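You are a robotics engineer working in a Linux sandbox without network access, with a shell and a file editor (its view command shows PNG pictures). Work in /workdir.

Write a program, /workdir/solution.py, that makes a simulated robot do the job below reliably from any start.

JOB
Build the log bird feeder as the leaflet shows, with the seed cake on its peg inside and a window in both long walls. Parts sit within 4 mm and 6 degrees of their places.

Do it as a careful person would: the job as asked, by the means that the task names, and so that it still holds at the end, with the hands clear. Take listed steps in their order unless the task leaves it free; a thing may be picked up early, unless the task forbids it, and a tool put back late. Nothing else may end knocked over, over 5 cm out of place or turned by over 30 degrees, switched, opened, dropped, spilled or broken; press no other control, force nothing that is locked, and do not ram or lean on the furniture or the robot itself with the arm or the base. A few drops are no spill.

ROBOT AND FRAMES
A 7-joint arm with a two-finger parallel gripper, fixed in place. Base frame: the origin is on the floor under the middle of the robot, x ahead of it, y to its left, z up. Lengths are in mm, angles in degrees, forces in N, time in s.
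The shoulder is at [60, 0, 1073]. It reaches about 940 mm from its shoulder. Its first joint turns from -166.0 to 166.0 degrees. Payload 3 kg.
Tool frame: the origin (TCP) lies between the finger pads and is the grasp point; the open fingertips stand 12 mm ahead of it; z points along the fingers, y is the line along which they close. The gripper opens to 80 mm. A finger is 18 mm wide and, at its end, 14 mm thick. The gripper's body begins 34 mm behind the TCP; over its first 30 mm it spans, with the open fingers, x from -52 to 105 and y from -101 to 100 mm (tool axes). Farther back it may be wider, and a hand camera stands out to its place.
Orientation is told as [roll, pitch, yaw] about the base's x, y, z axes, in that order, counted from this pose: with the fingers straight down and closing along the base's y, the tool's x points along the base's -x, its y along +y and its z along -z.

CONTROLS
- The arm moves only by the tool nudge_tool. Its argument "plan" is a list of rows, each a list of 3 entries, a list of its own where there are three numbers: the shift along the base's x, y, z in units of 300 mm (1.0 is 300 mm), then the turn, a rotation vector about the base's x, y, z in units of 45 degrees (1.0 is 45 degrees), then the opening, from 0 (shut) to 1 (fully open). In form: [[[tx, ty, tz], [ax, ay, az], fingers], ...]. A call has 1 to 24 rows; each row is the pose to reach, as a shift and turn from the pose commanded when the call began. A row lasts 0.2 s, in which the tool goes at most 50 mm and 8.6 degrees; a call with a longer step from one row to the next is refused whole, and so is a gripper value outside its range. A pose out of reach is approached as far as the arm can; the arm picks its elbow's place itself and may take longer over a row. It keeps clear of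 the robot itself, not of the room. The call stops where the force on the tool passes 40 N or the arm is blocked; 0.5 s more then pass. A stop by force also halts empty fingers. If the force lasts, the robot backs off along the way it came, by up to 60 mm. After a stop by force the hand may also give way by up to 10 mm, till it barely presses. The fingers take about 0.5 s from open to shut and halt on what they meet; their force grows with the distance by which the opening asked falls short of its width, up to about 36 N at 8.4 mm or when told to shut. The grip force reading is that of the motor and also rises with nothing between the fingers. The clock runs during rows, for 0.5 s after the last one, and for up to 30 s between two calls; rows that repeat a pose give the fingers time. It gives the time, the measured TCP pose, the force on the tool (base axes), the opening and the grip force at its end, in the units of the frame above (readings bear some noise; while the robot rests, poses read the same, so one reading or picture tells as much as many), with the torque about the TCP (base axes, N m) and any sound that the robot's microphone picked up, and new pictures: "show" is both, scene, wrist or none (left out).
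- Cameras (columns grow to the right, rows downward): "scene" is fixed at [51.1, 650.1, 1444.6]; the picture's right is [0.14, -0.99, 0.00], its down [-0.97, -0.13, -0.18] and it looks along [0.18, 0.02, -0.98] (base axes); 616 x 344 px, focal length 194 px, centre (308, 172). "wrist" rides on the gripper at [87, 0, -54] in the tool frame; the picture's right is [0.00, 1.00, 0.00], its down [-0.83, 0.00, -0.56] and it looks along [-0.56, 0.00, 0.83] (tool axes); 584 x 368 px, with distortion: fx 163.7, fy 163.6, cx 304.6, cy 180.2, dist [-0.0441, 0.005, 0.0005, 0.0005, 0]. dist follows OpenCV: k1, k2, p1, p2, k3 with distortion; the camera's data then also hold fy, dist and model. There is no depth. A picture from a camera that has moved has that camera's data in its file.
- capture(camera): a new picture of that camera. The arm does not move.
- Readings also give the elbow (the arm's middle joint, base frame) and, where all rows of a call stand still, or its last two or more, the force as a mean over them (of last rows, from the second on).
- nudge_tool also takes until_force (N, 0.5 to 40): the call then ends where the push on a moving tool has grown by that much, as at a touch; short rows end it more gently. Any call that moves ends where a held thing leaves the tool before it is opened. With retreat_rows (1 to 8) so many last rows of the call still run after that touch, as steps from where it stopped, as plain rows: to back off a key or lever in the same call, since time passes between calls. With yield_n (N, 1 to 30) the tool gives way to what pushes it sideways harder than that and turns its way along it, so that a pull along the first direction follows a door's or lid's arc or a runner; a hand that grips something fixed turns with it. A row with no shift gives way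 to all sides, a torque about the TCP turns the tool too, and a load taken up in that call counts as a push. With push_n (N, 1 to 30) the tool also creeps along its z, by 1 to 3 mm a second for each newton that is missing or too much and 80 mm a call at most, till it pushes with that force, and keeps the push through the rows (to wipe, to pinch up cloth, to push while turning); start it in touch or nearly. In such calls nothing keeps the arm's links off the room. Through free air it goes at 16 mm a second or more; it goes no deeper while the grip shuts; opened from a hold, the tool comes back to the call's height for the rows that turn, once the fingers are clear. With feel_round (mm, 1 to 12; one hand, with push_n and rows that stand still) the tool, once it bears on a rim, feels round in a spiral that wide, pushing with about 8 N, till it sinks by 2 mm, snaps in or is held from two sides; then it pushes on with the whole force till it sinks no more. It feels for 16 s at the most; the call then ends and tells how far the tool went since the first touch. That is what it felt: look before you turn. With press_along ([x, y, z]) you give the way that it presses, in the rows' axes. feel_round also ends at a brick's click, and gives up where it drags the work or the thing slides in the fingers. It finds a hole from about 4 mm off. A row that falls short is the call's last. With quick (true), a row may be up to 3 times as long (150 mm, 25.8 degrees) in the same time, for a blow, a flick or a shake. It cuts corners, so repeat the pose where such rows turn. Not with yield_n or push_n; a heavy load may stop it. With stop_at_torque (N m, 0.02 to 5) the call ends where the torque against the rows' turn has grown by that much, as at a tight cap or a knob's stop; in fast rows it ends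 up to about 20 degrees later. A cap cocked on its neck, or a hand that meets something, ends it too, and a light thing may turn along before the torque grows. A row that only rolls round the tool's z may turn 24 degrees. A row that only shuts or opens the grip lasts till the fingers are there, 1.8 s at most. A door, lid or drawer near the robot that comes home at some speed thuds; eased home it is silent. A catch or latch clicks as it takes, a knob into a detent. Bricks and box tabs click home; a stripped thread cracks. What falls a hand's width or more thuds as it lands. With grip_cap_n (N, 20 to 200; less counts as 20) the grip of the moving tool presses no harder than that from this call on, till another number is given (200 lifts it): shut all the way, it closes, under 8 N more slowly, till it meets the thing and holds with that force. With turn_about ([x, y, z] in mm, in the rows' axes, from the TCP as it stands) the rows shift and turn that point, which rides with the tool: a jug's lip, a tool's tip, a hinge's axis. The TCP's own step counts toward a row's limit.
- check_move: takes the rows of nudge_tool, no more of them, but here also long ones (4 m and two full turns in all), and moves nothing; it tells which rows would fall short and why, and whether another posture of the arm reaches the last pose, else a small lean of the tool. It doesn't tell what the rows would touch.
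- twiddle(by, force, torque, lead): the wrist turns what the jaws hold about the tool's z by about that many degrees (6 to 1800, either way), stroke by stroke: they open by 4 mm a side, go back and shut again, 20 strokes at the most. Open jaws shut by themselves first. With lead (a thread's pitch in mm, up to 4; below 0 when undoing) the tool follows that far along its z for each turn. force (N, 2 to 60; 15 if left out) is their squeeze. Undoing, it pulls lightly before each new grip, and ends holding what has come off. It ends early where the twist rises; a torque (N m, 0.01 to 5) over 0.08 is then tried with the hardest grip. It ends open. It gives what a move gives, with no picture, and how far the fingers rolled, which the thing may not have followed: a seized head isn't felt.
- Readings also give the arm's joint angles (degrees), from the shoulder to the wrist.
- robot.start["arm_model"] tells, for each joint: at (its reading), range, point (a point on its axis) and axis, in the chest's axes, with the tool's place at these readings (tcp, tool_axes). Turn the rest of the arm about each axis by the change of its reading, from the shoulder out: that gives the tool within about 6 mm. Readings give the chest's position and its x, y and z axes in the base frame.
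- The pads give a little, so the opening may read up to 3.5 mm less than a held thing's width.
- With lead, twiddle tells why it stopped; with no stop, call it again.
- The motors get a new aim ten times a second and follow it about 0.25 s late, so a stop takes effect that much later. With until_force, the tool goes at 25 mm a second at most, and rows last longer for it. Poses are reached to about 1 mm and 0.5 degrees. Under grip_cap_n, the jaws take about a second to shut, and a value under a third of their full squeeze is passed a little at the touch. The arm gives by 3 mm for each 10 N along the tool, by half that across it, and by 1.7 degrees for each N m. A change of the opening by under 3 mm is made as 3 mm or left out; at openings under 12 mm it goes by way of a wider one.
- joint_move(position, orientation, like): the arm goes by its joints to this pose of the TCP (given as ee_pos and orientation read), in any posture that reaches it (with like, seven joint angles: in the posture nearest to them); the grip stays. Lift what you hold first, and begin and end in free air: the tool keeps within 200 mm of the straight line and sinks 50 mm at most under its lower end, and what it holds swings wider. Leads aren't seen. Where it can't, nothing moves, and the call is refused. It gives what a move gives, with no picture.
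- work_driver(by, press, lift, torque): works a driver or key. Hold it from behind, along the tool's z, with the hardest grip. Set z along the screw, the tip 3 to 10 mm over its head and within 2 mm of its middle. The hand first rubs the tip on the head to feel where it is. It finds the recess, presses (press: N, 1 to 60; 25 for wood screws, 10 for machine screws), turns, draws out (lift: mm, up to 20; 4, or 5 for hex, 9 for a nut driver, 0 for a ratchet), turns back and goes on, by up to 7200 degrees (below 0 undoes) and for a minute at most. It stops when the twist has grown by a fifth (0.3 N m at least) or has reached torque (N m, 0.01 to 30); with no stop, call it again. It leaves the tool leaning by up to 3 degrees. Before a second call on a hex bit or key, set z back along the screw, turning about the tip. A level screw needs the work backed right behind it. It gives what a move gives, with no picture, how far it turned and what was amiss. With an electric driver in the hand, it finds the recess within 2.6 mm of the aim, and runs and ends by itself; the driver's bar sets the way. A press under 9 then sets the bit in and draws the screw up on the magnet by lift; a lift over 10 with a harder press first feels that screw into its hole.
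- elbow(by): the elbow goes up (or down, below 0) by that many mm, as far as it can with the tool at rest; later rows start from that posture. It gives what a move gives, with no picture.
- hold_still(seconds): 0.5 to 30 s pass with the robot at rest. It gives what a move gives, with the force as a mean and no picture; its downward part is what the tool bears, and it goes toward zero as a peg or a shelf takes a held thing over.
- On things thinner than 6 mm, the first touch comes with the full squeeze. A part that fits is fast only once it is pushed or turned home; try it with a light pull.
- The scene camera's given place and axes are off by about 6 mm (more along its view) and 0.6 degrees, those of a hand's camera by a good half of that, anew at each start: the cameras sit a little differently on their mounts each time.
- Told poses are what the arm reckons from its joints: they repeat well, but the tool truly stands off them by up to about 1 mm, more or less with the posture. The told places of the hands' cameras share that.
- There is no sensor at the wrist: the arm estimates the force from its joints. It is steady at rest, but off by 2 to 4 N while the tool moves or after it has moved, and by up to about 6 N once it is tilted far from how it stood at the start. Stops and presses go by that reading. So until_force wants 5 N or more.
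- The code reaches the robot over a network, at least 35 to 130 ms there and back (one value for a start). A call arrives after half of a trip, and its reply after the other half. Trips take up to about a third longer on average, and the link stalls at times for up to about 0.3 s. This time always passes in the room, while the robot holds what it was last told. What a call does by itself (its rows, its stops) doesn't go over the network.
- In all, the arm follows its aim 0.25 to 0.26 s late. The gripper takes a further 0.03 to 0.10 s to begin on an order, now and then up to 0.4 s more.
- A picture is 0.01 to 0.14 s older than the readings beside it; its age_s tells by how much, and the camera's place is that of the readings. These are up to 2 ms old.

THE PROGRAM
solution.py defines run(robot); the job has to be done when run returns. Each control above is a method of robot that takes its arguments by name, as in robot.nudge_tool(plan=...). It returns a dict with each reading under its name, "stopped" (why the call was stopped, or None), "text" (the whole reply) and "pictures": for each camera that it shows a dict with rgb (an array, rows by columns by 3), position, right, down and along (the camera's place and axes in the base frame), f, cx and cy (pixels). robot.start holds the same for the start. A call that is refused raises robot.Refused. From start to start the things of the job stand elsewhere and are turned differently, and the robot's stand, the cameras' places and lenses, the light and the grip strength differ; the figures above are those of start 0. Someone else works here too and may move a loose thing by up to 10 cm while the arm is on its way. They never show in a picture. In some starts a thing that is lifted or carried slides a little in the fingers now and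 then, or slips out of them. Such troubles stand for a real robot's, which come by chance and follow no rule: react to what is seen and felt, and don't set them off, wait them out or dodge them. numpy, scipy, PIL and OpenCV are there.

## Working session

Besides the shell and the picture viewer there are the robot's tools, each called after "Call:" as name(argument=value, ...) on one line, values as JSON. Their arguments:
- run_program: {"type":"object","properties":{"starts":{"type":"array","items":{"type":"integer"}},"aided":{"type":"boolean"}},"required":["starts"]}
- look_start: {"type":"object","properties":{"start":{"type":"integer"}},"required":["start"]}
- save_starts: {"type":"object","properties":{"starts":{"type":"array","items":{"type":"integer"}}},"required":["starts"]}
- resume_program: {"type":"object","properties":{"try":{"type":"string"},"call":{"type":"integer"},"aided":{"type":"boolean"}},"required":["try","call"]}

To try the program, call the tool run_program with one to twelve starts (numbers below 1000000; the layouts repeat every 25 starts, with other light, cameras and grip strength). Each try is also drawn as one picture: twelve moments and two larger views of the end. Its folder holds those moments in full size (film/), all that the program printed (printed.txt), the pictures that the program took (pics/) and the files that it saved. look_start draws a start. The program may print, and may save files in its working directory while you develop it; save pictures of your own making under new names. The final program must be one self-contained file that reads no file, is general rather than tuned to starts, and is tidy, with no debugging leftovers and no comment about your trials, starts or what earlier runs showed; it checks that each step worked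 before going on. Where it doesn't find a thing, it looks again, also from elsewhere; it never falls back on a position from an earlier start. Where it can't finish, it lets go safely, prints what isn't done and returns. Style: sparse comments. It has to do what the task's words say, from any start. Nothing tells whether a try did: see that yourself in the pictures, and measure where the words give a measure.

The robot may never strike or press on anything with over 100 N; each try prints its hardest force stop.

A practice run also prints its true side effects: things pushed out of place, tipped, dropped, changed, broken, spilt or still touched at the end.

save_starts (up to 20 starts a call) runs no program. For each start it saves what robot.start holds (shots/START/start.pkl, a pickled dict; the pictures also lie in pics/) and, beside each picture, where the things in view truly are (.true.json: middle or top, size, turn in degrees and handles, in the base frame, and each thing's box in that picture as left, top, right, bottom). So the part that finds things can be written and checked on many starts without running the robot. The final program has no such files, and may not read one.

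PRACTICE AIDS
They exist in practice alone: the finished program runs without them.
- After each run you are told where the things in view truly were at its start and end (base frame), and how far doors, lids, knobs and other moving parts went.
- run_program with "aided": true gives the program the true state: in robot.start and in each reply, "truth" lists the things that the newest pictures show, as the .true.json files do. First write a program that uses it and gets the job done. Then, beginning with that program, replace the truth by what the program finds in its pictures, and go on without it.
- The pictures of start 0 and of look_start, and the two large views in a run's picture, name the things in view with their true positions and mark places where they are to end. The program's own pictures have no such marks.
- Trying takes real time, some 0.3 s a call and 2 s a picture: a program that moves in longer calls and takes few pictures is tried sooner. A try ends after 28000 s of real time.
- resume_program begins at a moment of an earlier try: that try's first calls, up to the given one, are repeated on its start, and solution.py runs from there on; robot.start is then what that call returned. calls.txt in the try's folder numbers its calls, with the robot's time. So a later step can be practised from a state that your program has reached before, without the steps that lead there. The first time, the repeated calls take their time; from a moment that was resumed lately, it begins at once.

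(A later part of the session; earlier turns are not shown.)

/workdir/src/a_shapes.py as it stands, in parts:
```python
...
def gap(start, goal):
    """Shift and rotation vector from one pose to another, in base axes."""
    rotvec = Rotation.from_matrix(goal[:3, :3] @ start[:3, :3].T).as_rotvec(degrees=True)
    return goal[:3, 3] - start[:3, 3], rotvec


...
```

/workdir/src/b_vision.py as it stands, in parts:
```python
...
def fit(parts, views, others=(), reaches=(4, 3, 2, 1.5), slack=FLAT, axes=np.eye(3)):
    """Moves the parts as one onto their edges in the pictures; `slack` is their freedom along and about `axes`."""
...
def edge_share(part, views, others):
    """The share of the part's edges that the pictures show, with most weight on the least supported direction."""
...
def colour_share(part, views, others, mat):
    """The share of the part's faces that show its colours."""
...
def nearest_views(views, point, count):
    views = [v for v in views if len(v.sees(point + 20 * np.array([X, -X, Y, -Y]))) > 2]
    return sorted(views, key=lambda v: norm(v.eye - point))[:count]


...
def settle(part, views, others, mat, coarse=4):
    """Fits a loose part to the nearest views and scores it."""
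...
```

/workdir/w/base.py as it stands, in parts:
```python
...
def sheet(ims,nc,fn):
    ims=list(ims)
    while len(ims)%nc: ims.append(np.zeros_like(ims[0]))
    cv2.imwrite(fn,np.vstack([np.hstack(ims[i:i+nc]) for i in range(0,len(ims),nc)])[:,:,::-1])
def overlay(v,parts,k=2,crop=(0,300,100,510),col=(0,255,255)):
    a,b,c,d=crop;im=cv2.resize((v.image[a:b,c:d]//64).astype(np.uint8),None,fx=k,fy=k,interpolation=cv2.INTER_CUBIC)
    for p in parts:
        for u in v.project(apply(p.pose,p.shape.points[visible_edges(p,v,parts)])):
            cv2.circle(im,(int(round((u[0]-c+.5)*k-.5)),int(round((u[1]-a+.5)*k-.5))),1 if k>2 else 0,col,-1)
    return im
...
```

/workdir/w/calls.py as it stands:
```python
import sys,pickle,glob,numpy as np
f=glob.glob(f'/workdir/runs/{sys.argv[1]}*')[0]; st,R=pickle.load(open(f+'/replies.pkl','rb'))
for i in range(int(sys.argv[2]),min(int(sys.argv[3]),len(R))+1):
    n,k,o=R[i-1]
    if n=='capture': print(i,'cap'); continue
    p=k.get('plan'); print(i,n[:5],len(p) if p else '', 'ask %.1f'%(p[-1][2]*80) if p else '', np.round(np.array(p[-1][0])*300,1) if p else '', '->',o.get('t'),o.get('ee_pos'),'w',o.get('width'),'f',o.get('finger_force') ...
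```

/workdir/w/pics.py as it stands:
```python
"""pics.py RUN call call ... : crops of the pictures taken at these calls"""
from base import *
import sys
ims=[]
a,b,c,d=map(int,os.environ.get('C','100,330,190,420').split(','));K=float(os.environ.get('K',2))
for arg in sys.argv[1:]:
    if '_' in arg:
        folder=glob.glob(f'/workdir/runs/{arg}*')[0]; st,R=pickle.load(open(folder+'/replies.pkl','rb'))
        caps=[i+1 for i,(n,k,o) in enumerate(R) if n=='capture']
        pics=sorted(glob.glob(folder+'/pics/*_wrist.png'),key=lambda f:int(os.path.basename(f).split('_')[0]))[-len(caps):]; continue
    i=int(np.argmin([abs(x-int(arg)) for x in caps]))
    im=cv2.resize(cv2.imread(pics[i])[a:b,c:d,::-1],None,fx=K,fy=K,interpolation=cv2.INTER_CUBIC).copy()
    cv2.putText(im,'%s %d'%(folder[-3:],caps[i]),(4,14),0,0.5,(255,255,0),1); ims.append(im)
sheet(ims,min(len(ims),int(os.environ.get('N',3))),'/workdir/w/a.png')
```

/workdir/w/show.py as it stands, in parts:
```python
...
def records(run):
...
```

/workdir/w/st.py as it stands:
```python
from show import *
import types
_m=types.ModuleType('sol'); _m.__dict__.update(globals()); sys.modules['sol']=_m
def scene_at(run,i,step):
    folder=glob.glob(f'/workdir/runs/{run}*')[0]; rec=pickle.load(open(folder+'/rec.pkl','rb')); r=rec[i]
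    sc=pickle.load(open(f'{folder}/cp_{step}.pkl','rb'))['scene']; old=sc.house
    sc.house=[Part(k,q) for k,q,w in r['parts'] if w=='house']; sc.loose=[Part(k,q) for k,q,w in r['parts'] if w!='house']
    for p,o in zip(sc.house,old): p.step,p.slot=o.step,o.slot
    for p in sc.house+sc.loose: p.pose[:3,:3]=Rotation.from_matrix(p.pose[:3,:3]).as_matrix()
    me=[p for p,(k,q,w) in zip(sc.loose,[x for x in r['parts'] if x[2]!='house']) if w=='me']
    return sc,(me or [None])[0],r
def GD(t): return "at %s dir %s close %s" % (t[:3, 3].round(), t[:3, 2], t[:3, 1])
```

Call:
run_program(starts=[152,157,162,161])

```text
start 152: the program ran to its end; ended at 289 s after 201 calls; force stops 0; side effects: none; picture: runs/033_start152/film.png
truly, at the start (base frame, mm): 
truly, at the end (base frame, mm): 
real 632 s, 56 pictures

start 157: the program ran to its end; ended at 422 s after 265 calls; force stops 0; side effects: none; picture: runs/033_start157/film.png
truly, at the start (base frame, mm): 
truly, at the end (base frame, mm): 
real 935 s, 75 pictures

start 162: the program ran to its end; ended at 179 s after 124 calls; force stops 0; side effects: none; picture: runs/033_start162/film.png
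truly, at the start (base frame, mm): 
truly, at the end (base frame, mm): 
real 337 s, 33 pictures

start 161: the program ran to its end; ended at 490 s after 302 calls; force stops 0; side effects: none; picture: runs/033_start161/film.png
truly, at the start (base frame, mm): 
truly, at the end (base frame, mm): 
real 1046 s, 95 pictures
```

```bash
cd /workdir; for s in 152 157; do echo "######## $s"; grep -v 'straighten\|survey' runs/033_start$s/log.txt | sed 's/; the commanded pose is now the measured one//; s/array//g' | cut -c1-4,15-175; done
```

```text
######## 152
   4 #### TEST gable
   4 pick gable [354. 607. 765.] c3.0 at [18.  0. 47.] dir [ 0.  0. -1.] close [0. 1. 0.] open 32
   6   there True gable 0.52 [ 0.24 -0.18  0.   -0.   -0.    0.12]
   9   grip 17.7 22.9
  13 SOUND thud
  15   grip 0.0 17.8
  16   SEARCH [('notch-up log', 1)] [389.13 595.62 844.94]
  18    spotted 1 (260, 0.55, (0,)) [('gable', ([406., 587., 749.]), 0.73, ([-0.,  1., -0.]), False)]
  18   SEARCHED [('gable', ([406., 587., 749.]), 0.73, ([-0.,  1., -0.]), False)] missing []
  18 #### STATE gable [405.8  587.42 749.27] [-0.  1. -0.] 0.725027266006132
  18 pick gable [406. 587. 749.] c24.0 at [-46.   7.  55.] dir [-0.   -0.94 -0.34] close [-1.  0.  0.] open 12
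  20   there True gable 0.58 [-0.55 -0.   -0.14  0.    0.12 -0.  ]
  23   grip 4.7 23.3
  24   SET ASIDE
  25   held 0.03 [-0.88 -1.16 -0.29 -3.01  0.12 -0.7 ] w 4.9
  25   SLID gable 0.03 [-0.88 -1.16 -0.29 -3.01  0.12 -0.7 ]
  27   held 0.01 [-0.96  0.59  0.53 -1.02  0.18 -0.14] w 4.9
  27   SLID gable 0.01 [-0.96  0.59  0.53 -1.02  0.18 -0.14]
  32   there False gable 0.01 [-0. -0.  0.  0.  0. -0.]
  32   SEARCH [('notch-up log', 1)] [388.   596.   764.81]
  34    spotted 1 (260, 0.55, (0,)) [('gable', ([403., 587., 765.]), 0.84, ([0., 0., 1.]), False)]
  34   SEARCHED [('gable', ([403., 587., 765.]), 0.84, ([0., 0., 1.]), False)] missing []
  34 #### STATE gable [402.7  586.64 764.81] [0. 0. 1.] 0.8431285657735023
  34 #### TEST short log
  34 pick short log [ 70. 563. 752.] c1.3 at [ 0.  0. 20.] dir [ 0.  0. -1.] close [0. 1. 0.] open 40
  36   there True short log 0.74 [-0.18  0.23  0.   -0.   -0.   -0.16]
  39   grip 17.4 22.5
  45   grip 0.0 16.6
  46   SEARCH [('short log', 1)] [ 76.32 559.67 832.67]
  48    spotted 1 (260, 0.55, (0,)) [('short log', ([ 82., 559., 752.]), 0.71, ([-0.  ,  0.71,  0.71]), False)]
  48   SEARCHED [('short log', ([ 82., 559., 752.]), 0.71, ([-0.  ,  0.71,  0.71]), False)] missing []
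  48 #### STATE short log [ 82.23 558.68 751.94] [-0.    0.71  0.71] 0.7119775575415018
  48 pick short log [ 82. 559. 752.] c75.9 at [ 0.  6. 18.] dir [-0.71 -0.5  -0.5 ] close [ 0.    0.71 -0.71] open 45
  50   there True short log 0.68 [ 0.13  0.13 -0.13  0.    0.09  0.09]
  52   BACK OFF [ 5.64 -0.16 -5.7  -0.24 -0.3   0.14] 45.0
  53   SEARCH [] [ 82.09 558.87 751.94]
  55    spotted 1 (260, 0.55, (0,)) []
  55   SEARCHED [] missing []
  55   PICK FAILED 80.1
  55 #### STATE short log [ 82.09 558.87 751.94] [-0.    0.71  0.71] 0.6792779738671385
  55 pick short log [ 82. 559. 752.] c77.3 at [27.  6. 18.] dir [-0.71 -0.5  -0.5 ] close [ 0.    0.71 -0.71] open 45
  57   there True short log 0.70 [ 0.61 -0.08  0.08  0.   -0.01 -0.01]
  60   grip 22.6 23.4
  61   SET ASIDE
  62   held 0.70 [ 0.26  0.43 -0.04  0.07 -0.33  0.  ] w 22.6
  64   held 0.62 [-0.19 -0.04 -0.19  0.21  0.01  0.14] w 22.6
  69   there True short log 0.67 [ 0.   -0.05  0.78 -0.28  0.    0.  ]
  69 #### STATE short log [ 76.39 559.32 809.27] [ 1. -0.  0.] 0.6707028855124031
  69 pick short log [ 76. 559. 809.] c27.7 at [36.  0. 19.] dir [-0.71  0.   -0.71] close [0. 1. 0.] open 40
  71   there True short log 0.59 [ 0.   -0.25 -0.24 -1.35 -0.   -0.  ]
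  74   grip 17.7 22.9
  75   SET ASIDE
  76   held 0.67 [ 0.48  0.11  0.22 -0.16 -0.19 -0.07] w 17.7
  78   held 0.77 [ 0.18  0.18  0.06  0.4   0.03 -0.16] w 17.7
  83   there True short log 0.71 [-0.01 -0.05  0.    0.    0.   -0.09]
  83 #### STATE short log [ 76.04 571.96 752.27] [-0.  0.  1.] 0.707894222148741
  83 #### TEST perch
  83 pick perch [623.  63. 758.] c2.0 at [-0.  0. 23.] dir [ 0.  0. -1.] close [0. 1. 0.] open 32
  85   there True perch 0.62 [ 0.32  0.28  0.    0.   -0.   -0.36]
  88   grip 9.6 23.2
  94   grip 0.0 18.6
  95   SEARCH [('perch', 1)] [616.45  68.04 837.92]
  97    spotted 1 (260, 0.55, (0,)) []
 103    spotted 4 (260, 0.4, (0, 25, 60, 95)) [('perch', ([596.,  33., 748.]), 0.59, ([0., 1., 0.]), False)]
 103   SEARCHED [('perch', ([596.,  33., 748.]), 0.59, ([0., 1., 0.]), False)] missing []
 103 #### STATE perch [596.17  33.47 748.29] [0. 1. 0.] 0.5938589849354456
 103 pick perch [596.  33. 748.] c63.0 at [ 0.  9. 24.] dir [ 0. -1. -0.] close [ 0. -0.  1.] open 32
 105   there True perch 0.62 [ 0.78 -0.   -1.   -0.   -0.17  0.  ]
 108   grip 11.2 23.0
 109   SET ASIDE
 110   held 0.76 [-0.06  0.11 -0.11 -0.    0.05  0.17] w 11.2
 112   held 0.67 [-0.06 -4.07  0.09 -0.04 -0.06 -0.05] w 10.9
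 112   SLID perch 0.67 [-0.06 -4.07  0.09 -0.04 -0.06 -0.05]
 117   there True perch 0.46 [ 0.16 -0.   -0.    0.   -0.45  0.  ]
 117 #### STATE perch [579.98  32.   748.29] [ 0.  1. -0.] 0.4564938620543411
 117 pick perch [580.  32. 748.] c25.5 at [-40.   8.   9.] dir [-0.   -0.94 -0.34] close [-1.  0.  0.] open 22
 119   there True perch 0.71 [-0.62  0.   -1.21  0.    0.4   0.  ]
 122   grip 15.3 23.2
 123   SET ASIDE
 124   held 0.69 [-0.26 -0.13  0.12 -0.34 -0.12  0.22] w 15.3
 126   held 0.69 [-0.03  0.11  0.16  0.23  0.   -0.05] w 15.3
 131   there False perch 0.69 [0. 0. 0. 0. 0. 0.]
 131   SEARCH [('perch', 1)] [580.    20.   757.72]
 133    spotted 1 (260, 0.55, (0,)) [('perch', ([570.,  29., 748.]), 0.66, ([-0.,  1.,  0.]), False)]
 133   SEARCHED [('perch', ([570.,  29., 748.]), 0.66, ([-0.,  1.,  0.]), False)] missing []
 133 #### STATE perch [570.15  29.2  748.29] [-0.  1.  0.] 0.6560429530596114
 133 pick perch [570.  29. 748.] c63.0 at [ 0.  9. 24.] dir [ 0. -1. -0.] close [ 0. -0.  1.] open 32
 135   there True perch 0.56 [-0.4   0.   -0.17 -0.    0.11 -0.  ]
 138   grip 11.2 23.3
 139   SET ASIDE
 140   held 0.54 [-0.27  0.78 -0.03 -0.01  0.12 -0.08] w 11.2
 142   held 0.49 [ 0.06 -0.1   0.23 -0.08  0.12  0.04] w 11.2
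 147   there True perch 0.59 [ 0.24  0.    0.06  0.   -0.22 -0.  ]
 147 #### STATE perch [579.82  19.97 748.29] [-0.  1. -0.] 0.5889151552481551
 147 pick perch [580.  20. 748.] c24.2 at [40.  8.  9.] dir [-0.   -0.94 -0.34] close [-1.  0.  0.] open 22
 149   there True perch 0.60 [ 0.48 -0.   -0.18 -0.   -0.17  0.  ]
 152   grip 15.3 23.2
 153   SET ASIDE
 154   held 0.69 [-0.37 -0.13  0.22 -0.67 -0.01  0.09] w 15.3
 156   held 0.65 [ 0.04 -0.04 -0.11  0.22 -0.04 -0.01] w 15.3
 161   there False perch 0.65 [ 0. -0.  0.  0.  0.  0.]
 161   SEARCH [('perch', 1)] [592.     8.   757.72]
 163    spotted 1 (260, 0.55, (0,)) [('perch', ([585.,  21., 748.]), 0.58, ([-0.,  1., -0.]), False)]
 163   SEARCHED [('perch', ([585.,  21., 748.]), 0.58, ([-0.,  1., -0.]), False)] missing []
 163 #### STATE perch [584.81  20.8  748.29] [-0.  1. -0.] 0.5837496344769915
 163 pick perch [585.  21. 748.] c24.2 at [40.  8.  9.] dir [-0.   -0.94 -0.34] close [-1.  0.  0.] open 22
 165   there True perch 0.61 [ 0.07 -0.   -0.37 -0.    0.16  0.  ]
 168   grip 15.3 23.8
 169   SET ASIDE
 170   held 0.73 [-0.19  0.58 -0.06 -0.5  -0.13  0.05] w 15.3
 172   held 0.65 [-0.02 -0.03 -0.13  0.09 -0.09  0.09] w 15.3
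 177   there False perch 0.65 [ 0. -0.  0.  0.  0.  0.]
 177   SEARCH [('perch', 1)] [592.     8.   757.72]
 179    spotted 1 (260, 0.55, (0,)) [('perch', ([585.,  22., 748.]), 0.62, ([-0.,  1., -0.]), False)]
 179   SEARCHED [('perch', ([585.,  22., 748.]), 0.62, ([-0.,  1., -0.]), False)] missing []
 179 #### STATE perch [585.13  22.06 748.29] [-0.  1. -0.] 0.6173834043573219
 179 pick perch [585.  22. 748.] c24.2 at [40.  8.  9.] dir [-0.   -0.94 -0.34] close [-1.  0.  0.] open 22
 181   there True perch 0.64 [ 0.68 -0.   -0.38 -0.    0.07  0.  ]
 184   grip 15.3 23.1
 185   SET ASIDE
 186   held 0.66 [-0.35 -0.07  0.25 -0.32 -0.04 -0.54] w 15.3
 188   held 0.67 [ 0.17 -0.06 -0.19  0.19 -0.16  0.02] w 15.3
 193   there False perch 0.67 [ 0. -0.  0.  0.  0.  0.]
 193   SEARCH [('perch', 1)] [592.     8.   757.72]
 195    spotted 1 (260, 0.55, (0,)) []
 201    spotted 4 (260, 0.4, (0, 25, 60, 95)) [('perch', ([585.,  20., 748.]), 0.57, ([-0.,  1., -0.]), False)]
 201   SEARCHED [('perch', ([585.,  20., 748.]), 0.57, ([-0.,  1., -0.]), False)] missing []
 201 END pics 56
######## 157
   4 #### TEST perch
   4 pick perch [595.  98. 758.] c2.0 at [-0.  0. 23.] dir [ 0.  0. -1.] close [0. 1. 0.] open 32
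   6   there True perch 0.64 [ 0.49  0.13  0.    0.    0.   -0.46]
   9   grip 9.5 22.6
  15   grip 0.0 18.9
  16   SEARCH [('perch', 1)] [568.64  92.59 838.33]
  18    spotted 1 (260, 0.55, (0,)) [('perch', ([540.,  34., 749.]), 0.65, ([-0.,  1., -0.]), False)]
  18   SEARCHED [('perch', ([540.,  34., 749.]), 0.65, ([-0.,  1., -0.]), False)] missing []
  18 #### STATE perch [540.21  34.44 748.6 ] [-0.  1. -0.] 0.6548535115024708
  18 pick perch [540.  34. 749.] c24.0 at [40.  8.  9.] dir [-0.   -0.94 -0.34] close [-1.  0.  0.] open 22
  20   there True perch 0.68 [-0.06  0.    0.1  -0.   -0.09 -0.  ]
  23   grip 15.3 22.8
  24   SET ASIDE
  25   held 0.59 [ 0.06  0.92 -0.16  0.32 -0.01 -0.2 ] w 15.3
  27   held 0.77 [ 0.02 -0.36 -0.11 -0.67  0.02 -0.  ] w 15.3
  32   there False perch 0.77 [-0.  0.  0.  0.  0. -0.]
  32   SEARCH [('perch', 1)] [544.    56.   758.03]
  34    spotted 1 (260, 0.55, (0,)) [('perch', ([536.,  56., 749.]), 0.68, ([-0.,  1., -0.]), False)]
  34   SEARCHED [('perch', ([536.,  56., 749.]), 0.68, ([-0.,  1., -0.]), False)] missing []
  34 #### STATE perch [535.88  55.65 748.6 ] [-0.  1. -0.] 0.6809271777316153
  34 pick perch [536.  56. 749.] c24.0 at [40.  8.  9.] dir [-0.   -0.94 -0.34] close [-1.  0.  0.] open 22
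  36   there True perch 0.57 [ 1.18  0.    0.24  0.   -0.25 -0.  ]
  39   grip 15.5 23.2
  40   SET ASIDE
  41   held 0.47 [ 0.46  0.6   0.56 -1.52 -0.31 -0.43] w 15.5
  43   held 0.52 [-0.39  0.73 -0.14  1.14  0.4  -0.18] w 15.5
  48   there True perch 0.60 [ 0.39  0.   -0.21  0.   -0.15 -0.  ]
  48 #### STATE perch [544.29  67.72 748.6 ] [-0.  1. -0.] 0.5963158824610042
  48 pick perch [544.  68. 749.] c24.0 at [40.  8.  9.] dir [-0.   -0.94 -0.34] close [-1.  0.  0.] open 22
  50   there True perch 0.56 [-0.23  0.   -0.1  -0.    0.05 -0.  ]
  53   grip 15.1 23.4
  54   SET ASIDE
  55   held 0.53 [ 0.1   0.58  0.76 -0.33  0.02 -0.16] w 15.1
  57   held 0.52 [ 0.23  0.25 -0.03  0.34 -0.18 -0.06] w 15.1
  62   there True perch 0.57 [-1.32  0.   -1.82 -0.    0.22 -0.  ]
  62 #### STATE perch [545.44  69.68 748.6 ] [-0.  1.  0.] 0.5673232597182146
  62 pick perch [545.  70. 749.] c24.0 at [40.  8.  9.] dir [-0.   -0.94 -0.34] close [-1.  0.  0.] open 22
  64   there True perch 0.61 [ 0.48  0.    0.38 -0.   -0.02 -0.  ]
  67   grip 15.3 22.8
  68   SET ASIDE
  69   held 0.55 [ 0.1   0.4  -0.   -0.21 -0.07  0.07] w 15.3
  71   held 0.72 [ 0.13 -0.81 -0.13 -0.57  0.11 -0.07] w 15.3
  76   there False perch 0.72 [ 0.  0.  0.  0.  0. -0.]
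  76   SEARCH [('perch', 1)] [556.    68.   758.03]
  78    spotted 1 (260, 0.55, (0,)) [('perch', ([543.,  65., 749.]), 0.67, ([-0.,  1., -0.]), False)]
  78   SEARCHED [('perch', ([543.,  65., 749.]), 0.67, ([-0.,  1., -0.]), False)] missing []
  78 #### STATE perch [543.22  65.44 748.6 ] [-0.  1. -0.] 0.6659675295538182
  78 pick perch [543.  65. 749.] c24.0 at [40.  8.  9.] dir [-0.   -0.94 -0.34] close [-1.  0.  0.] open 22
  80   there True perch 0.57 [ 1.65 -0.    0.94  0.   -0.22  0.  ]
  83   grip 15.1 22.9
  84   SET ASIDE
  85   held 0.58 [ 0.24  0.12 -0.51  0.01 -0.02  0.06] w 15.1
  87   held 0.69 [-0.15 -0.27 -0.22 -0.32  0.2  -0.17] w 15.1
  92   there False perch 0.69 [ 0.  0.  0.  0.  0. -0.]
  92   SEARCH [('perch', 1)] [556.    68.   758.03]
  94    spotted 1 (260, 0.55, (0,)) [('perch', ([540.,  66., 749.]), 0.7, ([-0.,  1., -0.]), False)]
  94   SEARCHED [('perch', ([540.,  66., 749.]), 0.7, ([-0.,  1., -0.]), False)] missing []
  94 #### STATE perch [540.09  65.79 748.6 ] [-0.  1. -0.] 0.6983420243562105
  94 pick perch [540.  66. 749.] c24.0 at [40.  8.  9.] dir [-0.   -0.94 -0.34] close [-1.  0.  0.] open 22
  96   there True perch 0.58 [ 0.67  0.    0.71  0.   -0.23 -0.  ]
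  99   grip 15.5 23.2
 100   SET ASIDE
 101   held 0.51 [ 0.27  0.05  0.71 -0.35 -0.1   0.36] w 15.5
 103   held 0.73 [-0.24 -0.24 -0.32 -0.25  0.2  -0.38] w 15.5
 108   there False perch 0.73 [ 0.  0.  0.  0.  0. -0.]
 108   SEARCH [('perch', 1)] [556.    68.   758.03]
 110    spotted 1 (260, 0.55, (0,)) [('perch', ([539.,  62., 749.]), 0.67, ([-0.,  1., -0.]), False)]
 110   SEARCHED [('perch', ([539.,  62., 749.]), 0.67, ([-0.,  1., -0.]), False)] missing []
 110 #### TEST notch-up log
 110 pick notch-up log [ 68. 825. 753.] c3.8 at [-36.   0.  21.] dir [ 0.17  0.   -0.98] close [0. 1. 0.] open 40
 113   there True notch-up log 0.73 [-0.49 -0.86 -0.    0.    0.   -0.12]
 113   there True short log 0.63 [-0.91 -0.49 -0.    0.    0.    0.11]
 116   grip 17.6 23.1
 122   grip 0.0 18.3
 123   SEARCH [('notch-up log', 1)] [375.65 199.63 832.48]
 125    spotted 1 (260, 0.55, (0,)) [('notch-up log', ([377., 199., 750.]), 0.6, ([-0.,  1., -0.]), False)]
 125   SEARCHED [('notch-up log', ([377., 199., 750.]), 0.6, ([-0.,  1., -0.]), False)] missing []
 125 #### STATE notch-up log [376.87 199.08 749.58] [-0.  1. -0.] 0.597251837304378
 125 pick notch-up log [377. 199. 750.] c73.7 at [-9. 10.  5.] dir [ 0.71 -0.71 -0.  ] close [ 0. -0.  1.] open 33
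 127   there True notch-up log 0.69 [-1.02  0.   -0.81  0.   -0.02 -0.  ]
 129   BACK OFF [ 1.23 -0.08 -2.88 -0.02  0.1   0.02] 33.5
 130   SEARCH [] [376.27 200.24 749.58]
 132    spotted 1 (260, 0.55, (0,)) []
 132   SEARCHED [] missing []
 132   PICK FAILED 79.9
 132 #### STATE notch-up log [376.27 200.24 749.58] [-0.  1. -0.] 0.6854511259425402
 132 pick notch-up log [376. 200. 750.] c79.1 at [-36.   7.  12.] dir [ 0.71 -0.71 -0.  ] close [ 0. -0.  1.] open 46
 134   there True notch-up log 0.74 [ 0.13 -0.    0.44 -0.    0.   -0.  ]
 137   grip 23.6 22.1
 138   SET ASIDE
 139   held 0.68 [-0.28  0.57 -0.22  0.15  0.28 -0.47] w 23.6
 141   held 0.65 [ 0.03 -0.12 -0.12  0.06 -0.01  0.08] w 23.6
 146   there True notch-up log 0.64 [-0.   -0.82  0.76 -1.68 -0.   -0.  ]
 146 #### STATE notch-up log [363.53 199.25 823.58] [-1. -0.  0.] 0.6350084377475935
 146 pick notch-up log [364. 199. 824.] c30.0 at [-54.  -0.  16.] dir [ 0.71  0.   -0.71] close [ 0. -1.  0.] open 40
 148   there True notch-up log 0.48 [ 0.    0.84  1.02  2.1   0.   -0.  ]
 151   grip 17.6 23.5
 152   SET ASIDE
 153   held 0.56 [-0.31  0.18 -0.98 -0.24 -0.25  0.02] w 17.6
 155   held 0.59 [-0.19 -0.2   0.4   0.07  0.28 -0.13] w 17.6
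 160   there True notch-up log 0.67 [ 0.28 -0.89  0.    0.   -0.   -0.1 ]
 160 #### STATE notch-up log [375.8  199.1  752.58] [0. 0. 1.] 0.6703921769807412
 160 #### TEST ridge
 160 pick ridge [469. 207. 760.] c0.0 at [ 0.  0. 20.] dir [ 0.  0. -1.] close [0. 1. 0.] open 36
 162   there True ridge 0.82 [-0.84  0.09  0.    0.   -0.   -0.09]
 165   grip 13.7 22.7
 171   grip 0.0 18.1
 172   SEARCH [('ridge', 1)] [471.79 211.72 840.68]
 174    spotted 1 (260, 0.55, (0,)) [('ridge', ([484., 238., 747.]), 0.6, ([0., 1., 0.]), False)]
 174   SEARCHED [('ridge', ([484., 238., 747.]), 0.6, ([0., 1., 0.]), False)] missing []
 174 #### STATE ridge [484.03 238.1  747.38] [0. 1. 0.] 0.6047118187179621
 174 pick ridge [484. 238. 747.] c76.9 at [18. 10. 20.] dir [-0.71 -0.71 -0.  ] close [ 0.  0. -1.] open 62
 176   there True ridge 0.78 [-0.05  0.    0.08  0.   -0.16 -0.  ]
 179   grip 39.4 22.9
 180   SET ASIDE
 181   held 0.67 [-0.67  0.19 -0.22  0.11 -0.54  0.51] w 39.4
 183   held 0.69 [-0.06 -1.57 -0.31 -0.02  0.17 -1.12] w 39.4
 188   there True ridge 0.65 [-0.   -0.31 -1.39  0.07  0.   -0.  ]
 188 #### STATE ridge [470.63 223.59 826.08] [1. 0. 0.] 0.6473541024391676
 188 pick ridge [471. 224. 826.] c29.1 at [18.  0. 40.] dir [-0.71  0.   -0.71] close [0. 1. 0.] open 36
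 190   there False ridge 0.65 [ 0.  0.  0.  0. -0. -0.]
 190   SEARCH [('ridge', 1)] [470.63 223.59 826.08]
 193    spotted 1 (260, 0.55, (0,)) []
 199    spotted 4 (260, 0.4, (0, 25, 60, 95)) []
 213    spotted 7 (2000, 0.15, (0, 25)) []
 213   SEARCHED [] missing [('ridge', 1)]
 213   PICK FAILED 79.9
 213 #### LOST
 213 #### TEST gable
 213 pick gable [339. 616. 765.] c0.0 at [ 0.  0. 26.] dir [ 0.  0. -1.] close [0. 1. 0.] open 32
 215   there True gable 0.64 [-0.16 -2.23 -0.   -0.   -0.   -0.05]
 215   there True notch-down log 0.68 [ 0.15 -2.28 -0.    0.    0.    0.01]
 215   there True gable 0.56 [ 0.07 -2.23 -0.    0.    0.   -0.08]
 215   there True notch-down log 0.77 [-0.58 -1.16 -0.    0.    0.    0.17]
 218   grip 17.6 23.1
 224   grip 0.0 18.2
 225   SEARCH [('ridge', 1), ('notch-up log', 1)] [435.71 259.57 844.82]
 227    spotted 1 (260, 0.55, (0,)) [('gable', ([465., 300., 750.]), 0.56, ([-0.,  1.,  0.]), False)]
 233    spotted 4 (260, 0.4, (0, 25, 60, 95)) [('ridge', ([519., 140., 758.]), 0.68, ([-0.12,  0.99, -0.04]), True)]
 233   SEARCHED [('gable', ([465., 300., 750.]), 0.56, ([-0.,  1.,  0.]), False), ('ridge', ([519., 140., 758.]), 0.68, ([-0.12,  0.99, -0.04]), True)] missing []
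 233 #### STATE gable [464.68 299.89 749.58] [-0.  1.  0.] 0.562541268195834
 233 pick gable [465. 300. 750.] c63.5 at [18.  8. 24.] dir [ 0. -1. -0.] close [ 0.  0. -1.] open 61
 236   there True gable 0.56 [-0.04  0.    0.17 -0.    0.65  0.  ]
 236   there True roof half 0.57 [ 1.11  0.46 -0.   -0.   -0.    0.09]
 239   grip 45.9 23.4
 240   SET ASIDE
 241   held 0.08 [-0.31  1.17  0.18  0.18 -1.36 -0.28] w 45.9
 241   SLID gable 0.08 [-0.31  1.17  0.18  0.18 -1.36 -0.28]
 244   held 0.17 [-0.36 -0.13 -0.16  1.34 -2.58  0.58] w 45.9
 244   SLID gable 0.17 [-0.36 -0.13 -0.16  1.34 -2.58  0.58]
 249   there True gable 0.68 [-0.65 -0.   -0.35  0.   -1.96 -0.  ]
 249 #### STATE gable [446.65 272.74 749.58] [-0.  1. -0.] 0.6825785647022338
 249 pick gable [447. 273. 750.] c24.0 at [-46.   7.  55.] dir [-0.   -0.94 -0.34] close [-1.  0.  0.] open 12
 251   there True gable 0.62 [-0.06 -0.    0.02 -0.   -0.13 -0.  ]
 254   grip 4.9 22.5
 255   SET ASIDE
 256   held 0.03 [-1.11 -0.43  0.38 -1.26 -0.17  0.36] w 4.9
 256   SLID gable 0.03 [-1.11 -0.43  0.38 -1.26 -0.17  0.36]
 258   held 0.00 [-0.03  0.88  0.52  0.27  0.06  0.16] w 4.9
 258   SLID gable 0.00 [-0.03  0.88  0.52  0.27  0.06  0.16]
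 263   there False gable 0.00 [-0.  0.  0.  0.  0.  0.]
 263   SEARCH [('notch-up log', 1)] [568.   188.   765.12]
 265   there True ridge 0.81 [ 0.27  0.27 -1.82 -1.33 -1.76 -0.57]
 265    spotted 1 (260, 0.55, (0,)) [('gable', ([553., 181., 765.]), 0.65, ([-0., -0.,  1.]), False)]
 265   SEARCHED [('gable', ([553., 181., 765.]), 0.65, ([-0., -0.,  1.]), False)] missing []
 265 #### STATE gable [552.58 181.35 765.12] [-0. -0.  1.] 0.6493570465452723
 265 END pics 75
```

```bash
cd /workdir/w; K=0.9 N=4 C=0,330,90,520 python3 pics.py 033_start152 25 27 32 126 131 033_start157 188 190 193; python3 calls.py 033_start152 125 131;  python3 calls.py 033_start157 183 192; grep '####\|BACK\|SOUND' ../runs/033_start16[12]/log.txt | cut -d: -f2 | cut -c1-4,15-100
```

```text
125 nudge 12 ask 0.0 [ -5.7  19.  -11. ] -> 191.8 [614.1, 41.5, 775.6] w 15.3 f 22.7 [0.1, 0.5, 0.8] 
126 cap
127 nudge 1 ask 0.0 [ -0.   -0.2 -12.3] -> 192.6 [614.8, 42.2, 763.4] w 15.3 f 22.7 [0.6, 0.4, 1.0] 
128 nudge 7 ask 0.0 [  0.   0. -12.] -> 194.8 [614.8, 42.4, 754.6] w 15.3 f 22.4 [0.4, 0.2, 2.2] stopped in row 7: the force on the tool chang
129 nudge 3 ask 19.8 [0. 0. 0.] -> 195.9 [614.9, 42.4, 754.6] w 19.2 f 0.0 [0.6, 0.2, 2.3] 
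130 nudge 5 ask 19.8 [ 10.3 -10.4  42.4] -> 197.5 [625.1, 31.4, 796.8] w 19.2 f 0.0 [-1.0, 0.7, -1.1] 
131 cap
183 cap
184 nudge 1 ask 0.0 [  1.2  -1.7 -12.4] -> 279.9 [476.0, 215.1, 852.1] w 39.4 f 22.7 [1.4, 0.5, -0.6] 
185 nudge 7 ask 0.0 [  0.   0. -12.] -> 282.0 [475.9, 214.6, 845.1] w 39.4 f 22.8 [1.9, 0.6, 0.1] stopped in row 7: the force on the tool chang
186 nudge 3 ask 43.6 [0. 0. 0.] -> 283.2 [475.9, 214.5, 845.1] w 43.6 f 0.0 [1.9, 0.8, -0.6] 
187 nudge 5 ask 43.6 [  6.4 -11.2  44.5] -> 284.8 [482.6, 203.0, 889.2] w 43.6 f 0.0 [1.0, -0.6, -2.6] 
188 cap
189 nudge 17 ask 36.0 [ 4.4 30.4  9.3] -> 289.0 [486.4, 233.8, 898.5] w 36.5 f 0.1 [-1.5, -1.8, -1.6] 
190 cap
191 nudge 24 ask 80.0 [16.6  9.3 49.4] -> 294.6 [503.6, 243.1, 948.2] w 79.9 f 0.0 [0.0, -0.6, -1.4] 
192 nudge 1 ask 80.0 [0.7 0.4 2.1] -> 295.4 [504.7, 243.6, 950.8] w 79.9 f 0.1 [-0.4, 0.1, -0.6] 
   4 #### TEST perch
  18 #### STATE perch [709.42  38.29 748.7 ] [-0.  1. -0.] 0.702599196758369
  34 #### STATE perch [717.44  44.36 748.7 ] [-0.  1. -0.] 0.6490517229446784
  50 #### STATE perch [692.85  37.86 748.7 ] [-0.  1.  0.] 0.6466005711627331
  66 #### STATE perch [692.54  38.47 748.7 ] [-0.  1.  0.] 0.6246086682023422
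  82 #### STATE perch [695.26  35.76 748.7 ] [-0.  1.  0.] 0.6958717397645304
  98 #### STATE perch [697.35  27.01 748.7 ] [0. 1. 0.] 0.6236787464133675
 114 #### TEST notch-up log
 128 #### STATE notch-up log [226.4  725.04 749.68] [0. 1. 0.] 0.6626893658194034
 143 #### STATE notch-up log [230.09 716.95 823.68] [1. 0. 0.] 0.6432288301636881
 157 #### STATE notch-up log [219.43 680.05 752.68] [ 0. -0.  1.] 0.6515864505064014
 157 #### TEST ridge
 171 #### STATE ridge [578.5   77.7  747.48] [0. 1. 0.] 0.6702795954526385
 185 #### STATE ridge [567.23  56.61 826.18] [-1. -0.  0.] 0.7816046554841823
 218 #### LOST
 218 #### TEST gable
 252 #### STATE gable [490.59 220.57 749.68] [0. 1. 0.] 0.7024000058409338
 266 #### STATE gable [460.95 151.8  749.68] [-0.  1. -0.] 0.6184977372818226
 302 #### STATE gable [466.38 165.86 765.22] [-0. -0.  1.] 0.6466435927487592
   4 #### TEST gable
  18 #### STATE gable [504.3  612.05 765.31] [ 0. -0.  1.] 0.8235006797716361
  18 #### TEST short log
  22 #### TEST perch
  36 #### STATE perch [582.36 -91.63 748.79] [-0.  1. -0.] 0.7278356377109817
  50 #### STATE perch [616.41 -87.27 748.79] [ 0.  1. -0.] 0.4095054112810758
  64 #### STATE perch [615.91 -87.89 748.79] [-0.  1.  0.] 0.6554560517824315
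  78 #### STATE perch [615.8  -87.45 748.79] [0. 1. 0.] 0.6362797288942804
  94 #### STATE perch [612.37 -87.26 748.79] [-0.  1. -0.] 0.630767876319661
 110 #### STATE perch [610.26 -78.91 748.79] [-0.  1.  0.] 0.6021521927658005
```

View /workdir/w/a.png

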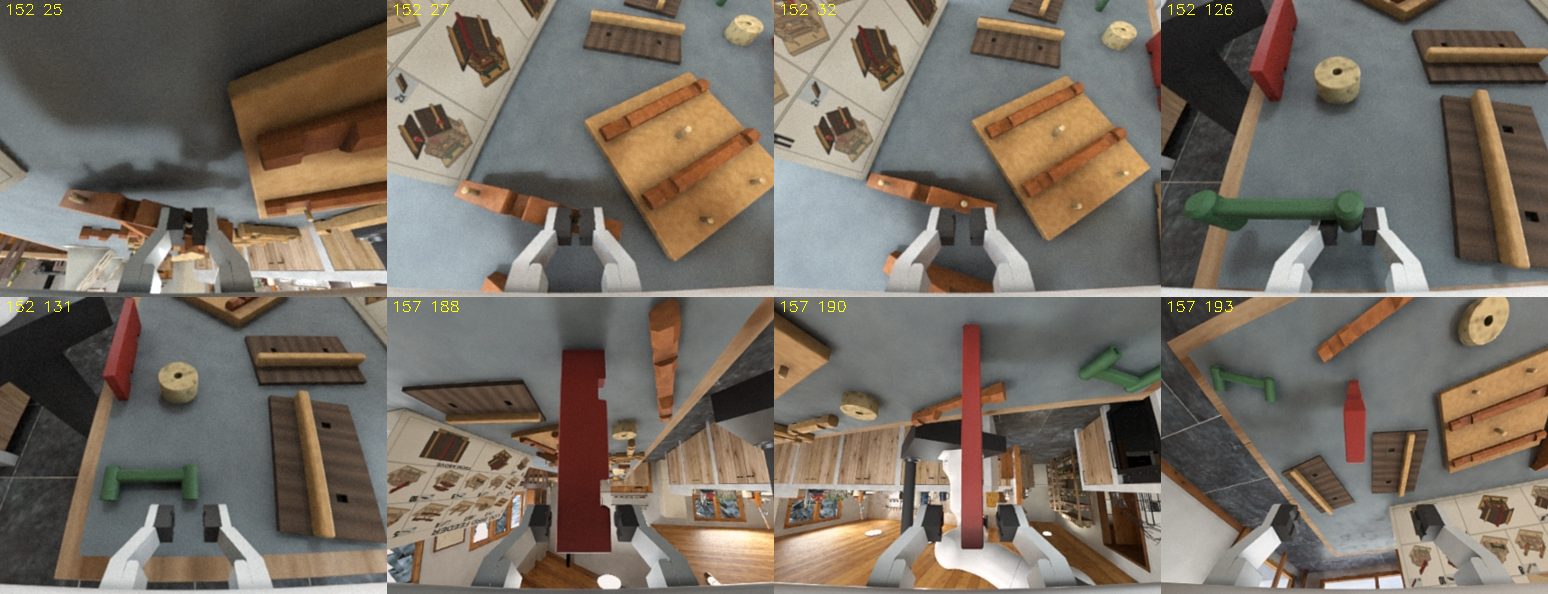

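```bash
cd /workdir/w; python3 - <<'E'
from st import *
for run in ('033_start157','033_start161'):
    rec,get=records(run)
    for i,r in enumerate(rec):
        if r['tag']=='there':
            me=[q for k,q,w in r['parts'] if w=='me' and k=='ridge' and abs(q[2,0])>.9]
            if me:
                r,v,P=get(i); p=[p for p,(k,q,w) in zip(P,r['parts']) if w=='me'][0]; O=[o for o in P if o is not p]
                t=settle(copy.copy(p),[v],O,r['mat']); print(run,i,len(nearest_views([v],p.middle,3)),edge_share(p,[v],O),colour_share(p,[v],O,r['mat']),'|',edge_share(t,[v],O),colour_share(t,[v],O,r['mat']),gap(p.pose,t.pose))
E
```

```text
033_start157 48 1 0.6607394133933788 0.9797419214248657 | 0.6693371812824418 0.9797708479563395 (array([ 0.  , -0.01, -0.  ]), array([ 0.  , -0.  ,  0.04]))
033_start157 49 1 0.1110917927829114 0.9332255244255065 | 0.3085199705879055 0.9331856846809388 (array([ 2.01, -2.73,  0.  ]), array([-0.  ,  0.  ,  2.92]))
033_start161 49 1 0.7932141779045455 0.9853639499346415 | 0.7922294552472462 0.9853615951538086 (array([0., 0., 0.]), array([ 0.  , -0.  ,  0.01]))
033_start161 50 1 0.3148374220478718 0.9331452091534932 | 0.30564232037811123 0.9330409526824951 (array([-1.87,  0.91,  0.  ]), array([-0.  ,  0.  , -1.48]))
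```

```bash
cd /workdir/w; python3 - <<'E'
from st import *
ims=[]
for run,i in (('033_start157',49),('033_start161',50)):
    rec,get=records(run); r,v,P=get(i); p=[p for p,(k,q,w) in zip(P,r['parts']) if w=='me'][0]; O=[o for o in P if o is not p]
    t=settle(copy.copy(p),[v],O,r['mat'])
    ims+=[overlay(v,[p],2.5,(10,300,240,370)),overlay(v,[t],2.5,(10,300,240,370))]
    fit([t],[v],O,(8,6,4,3,2,1.5),(20,20,2,2,2,20)); print(edge_share(t,[v],O),gap(p.pose,t.pose))
sheet(ims,4,'a.png')
E
```

```text
0.9080710675803232 (array([ 1.52, -1.74,  0.49]), array([-0.33,  0.55,  1.29]))
0.9181793615770084 (array([-0.97,  1.27,  0.74]), array([-0.47,  0.03, -0.13]))
```

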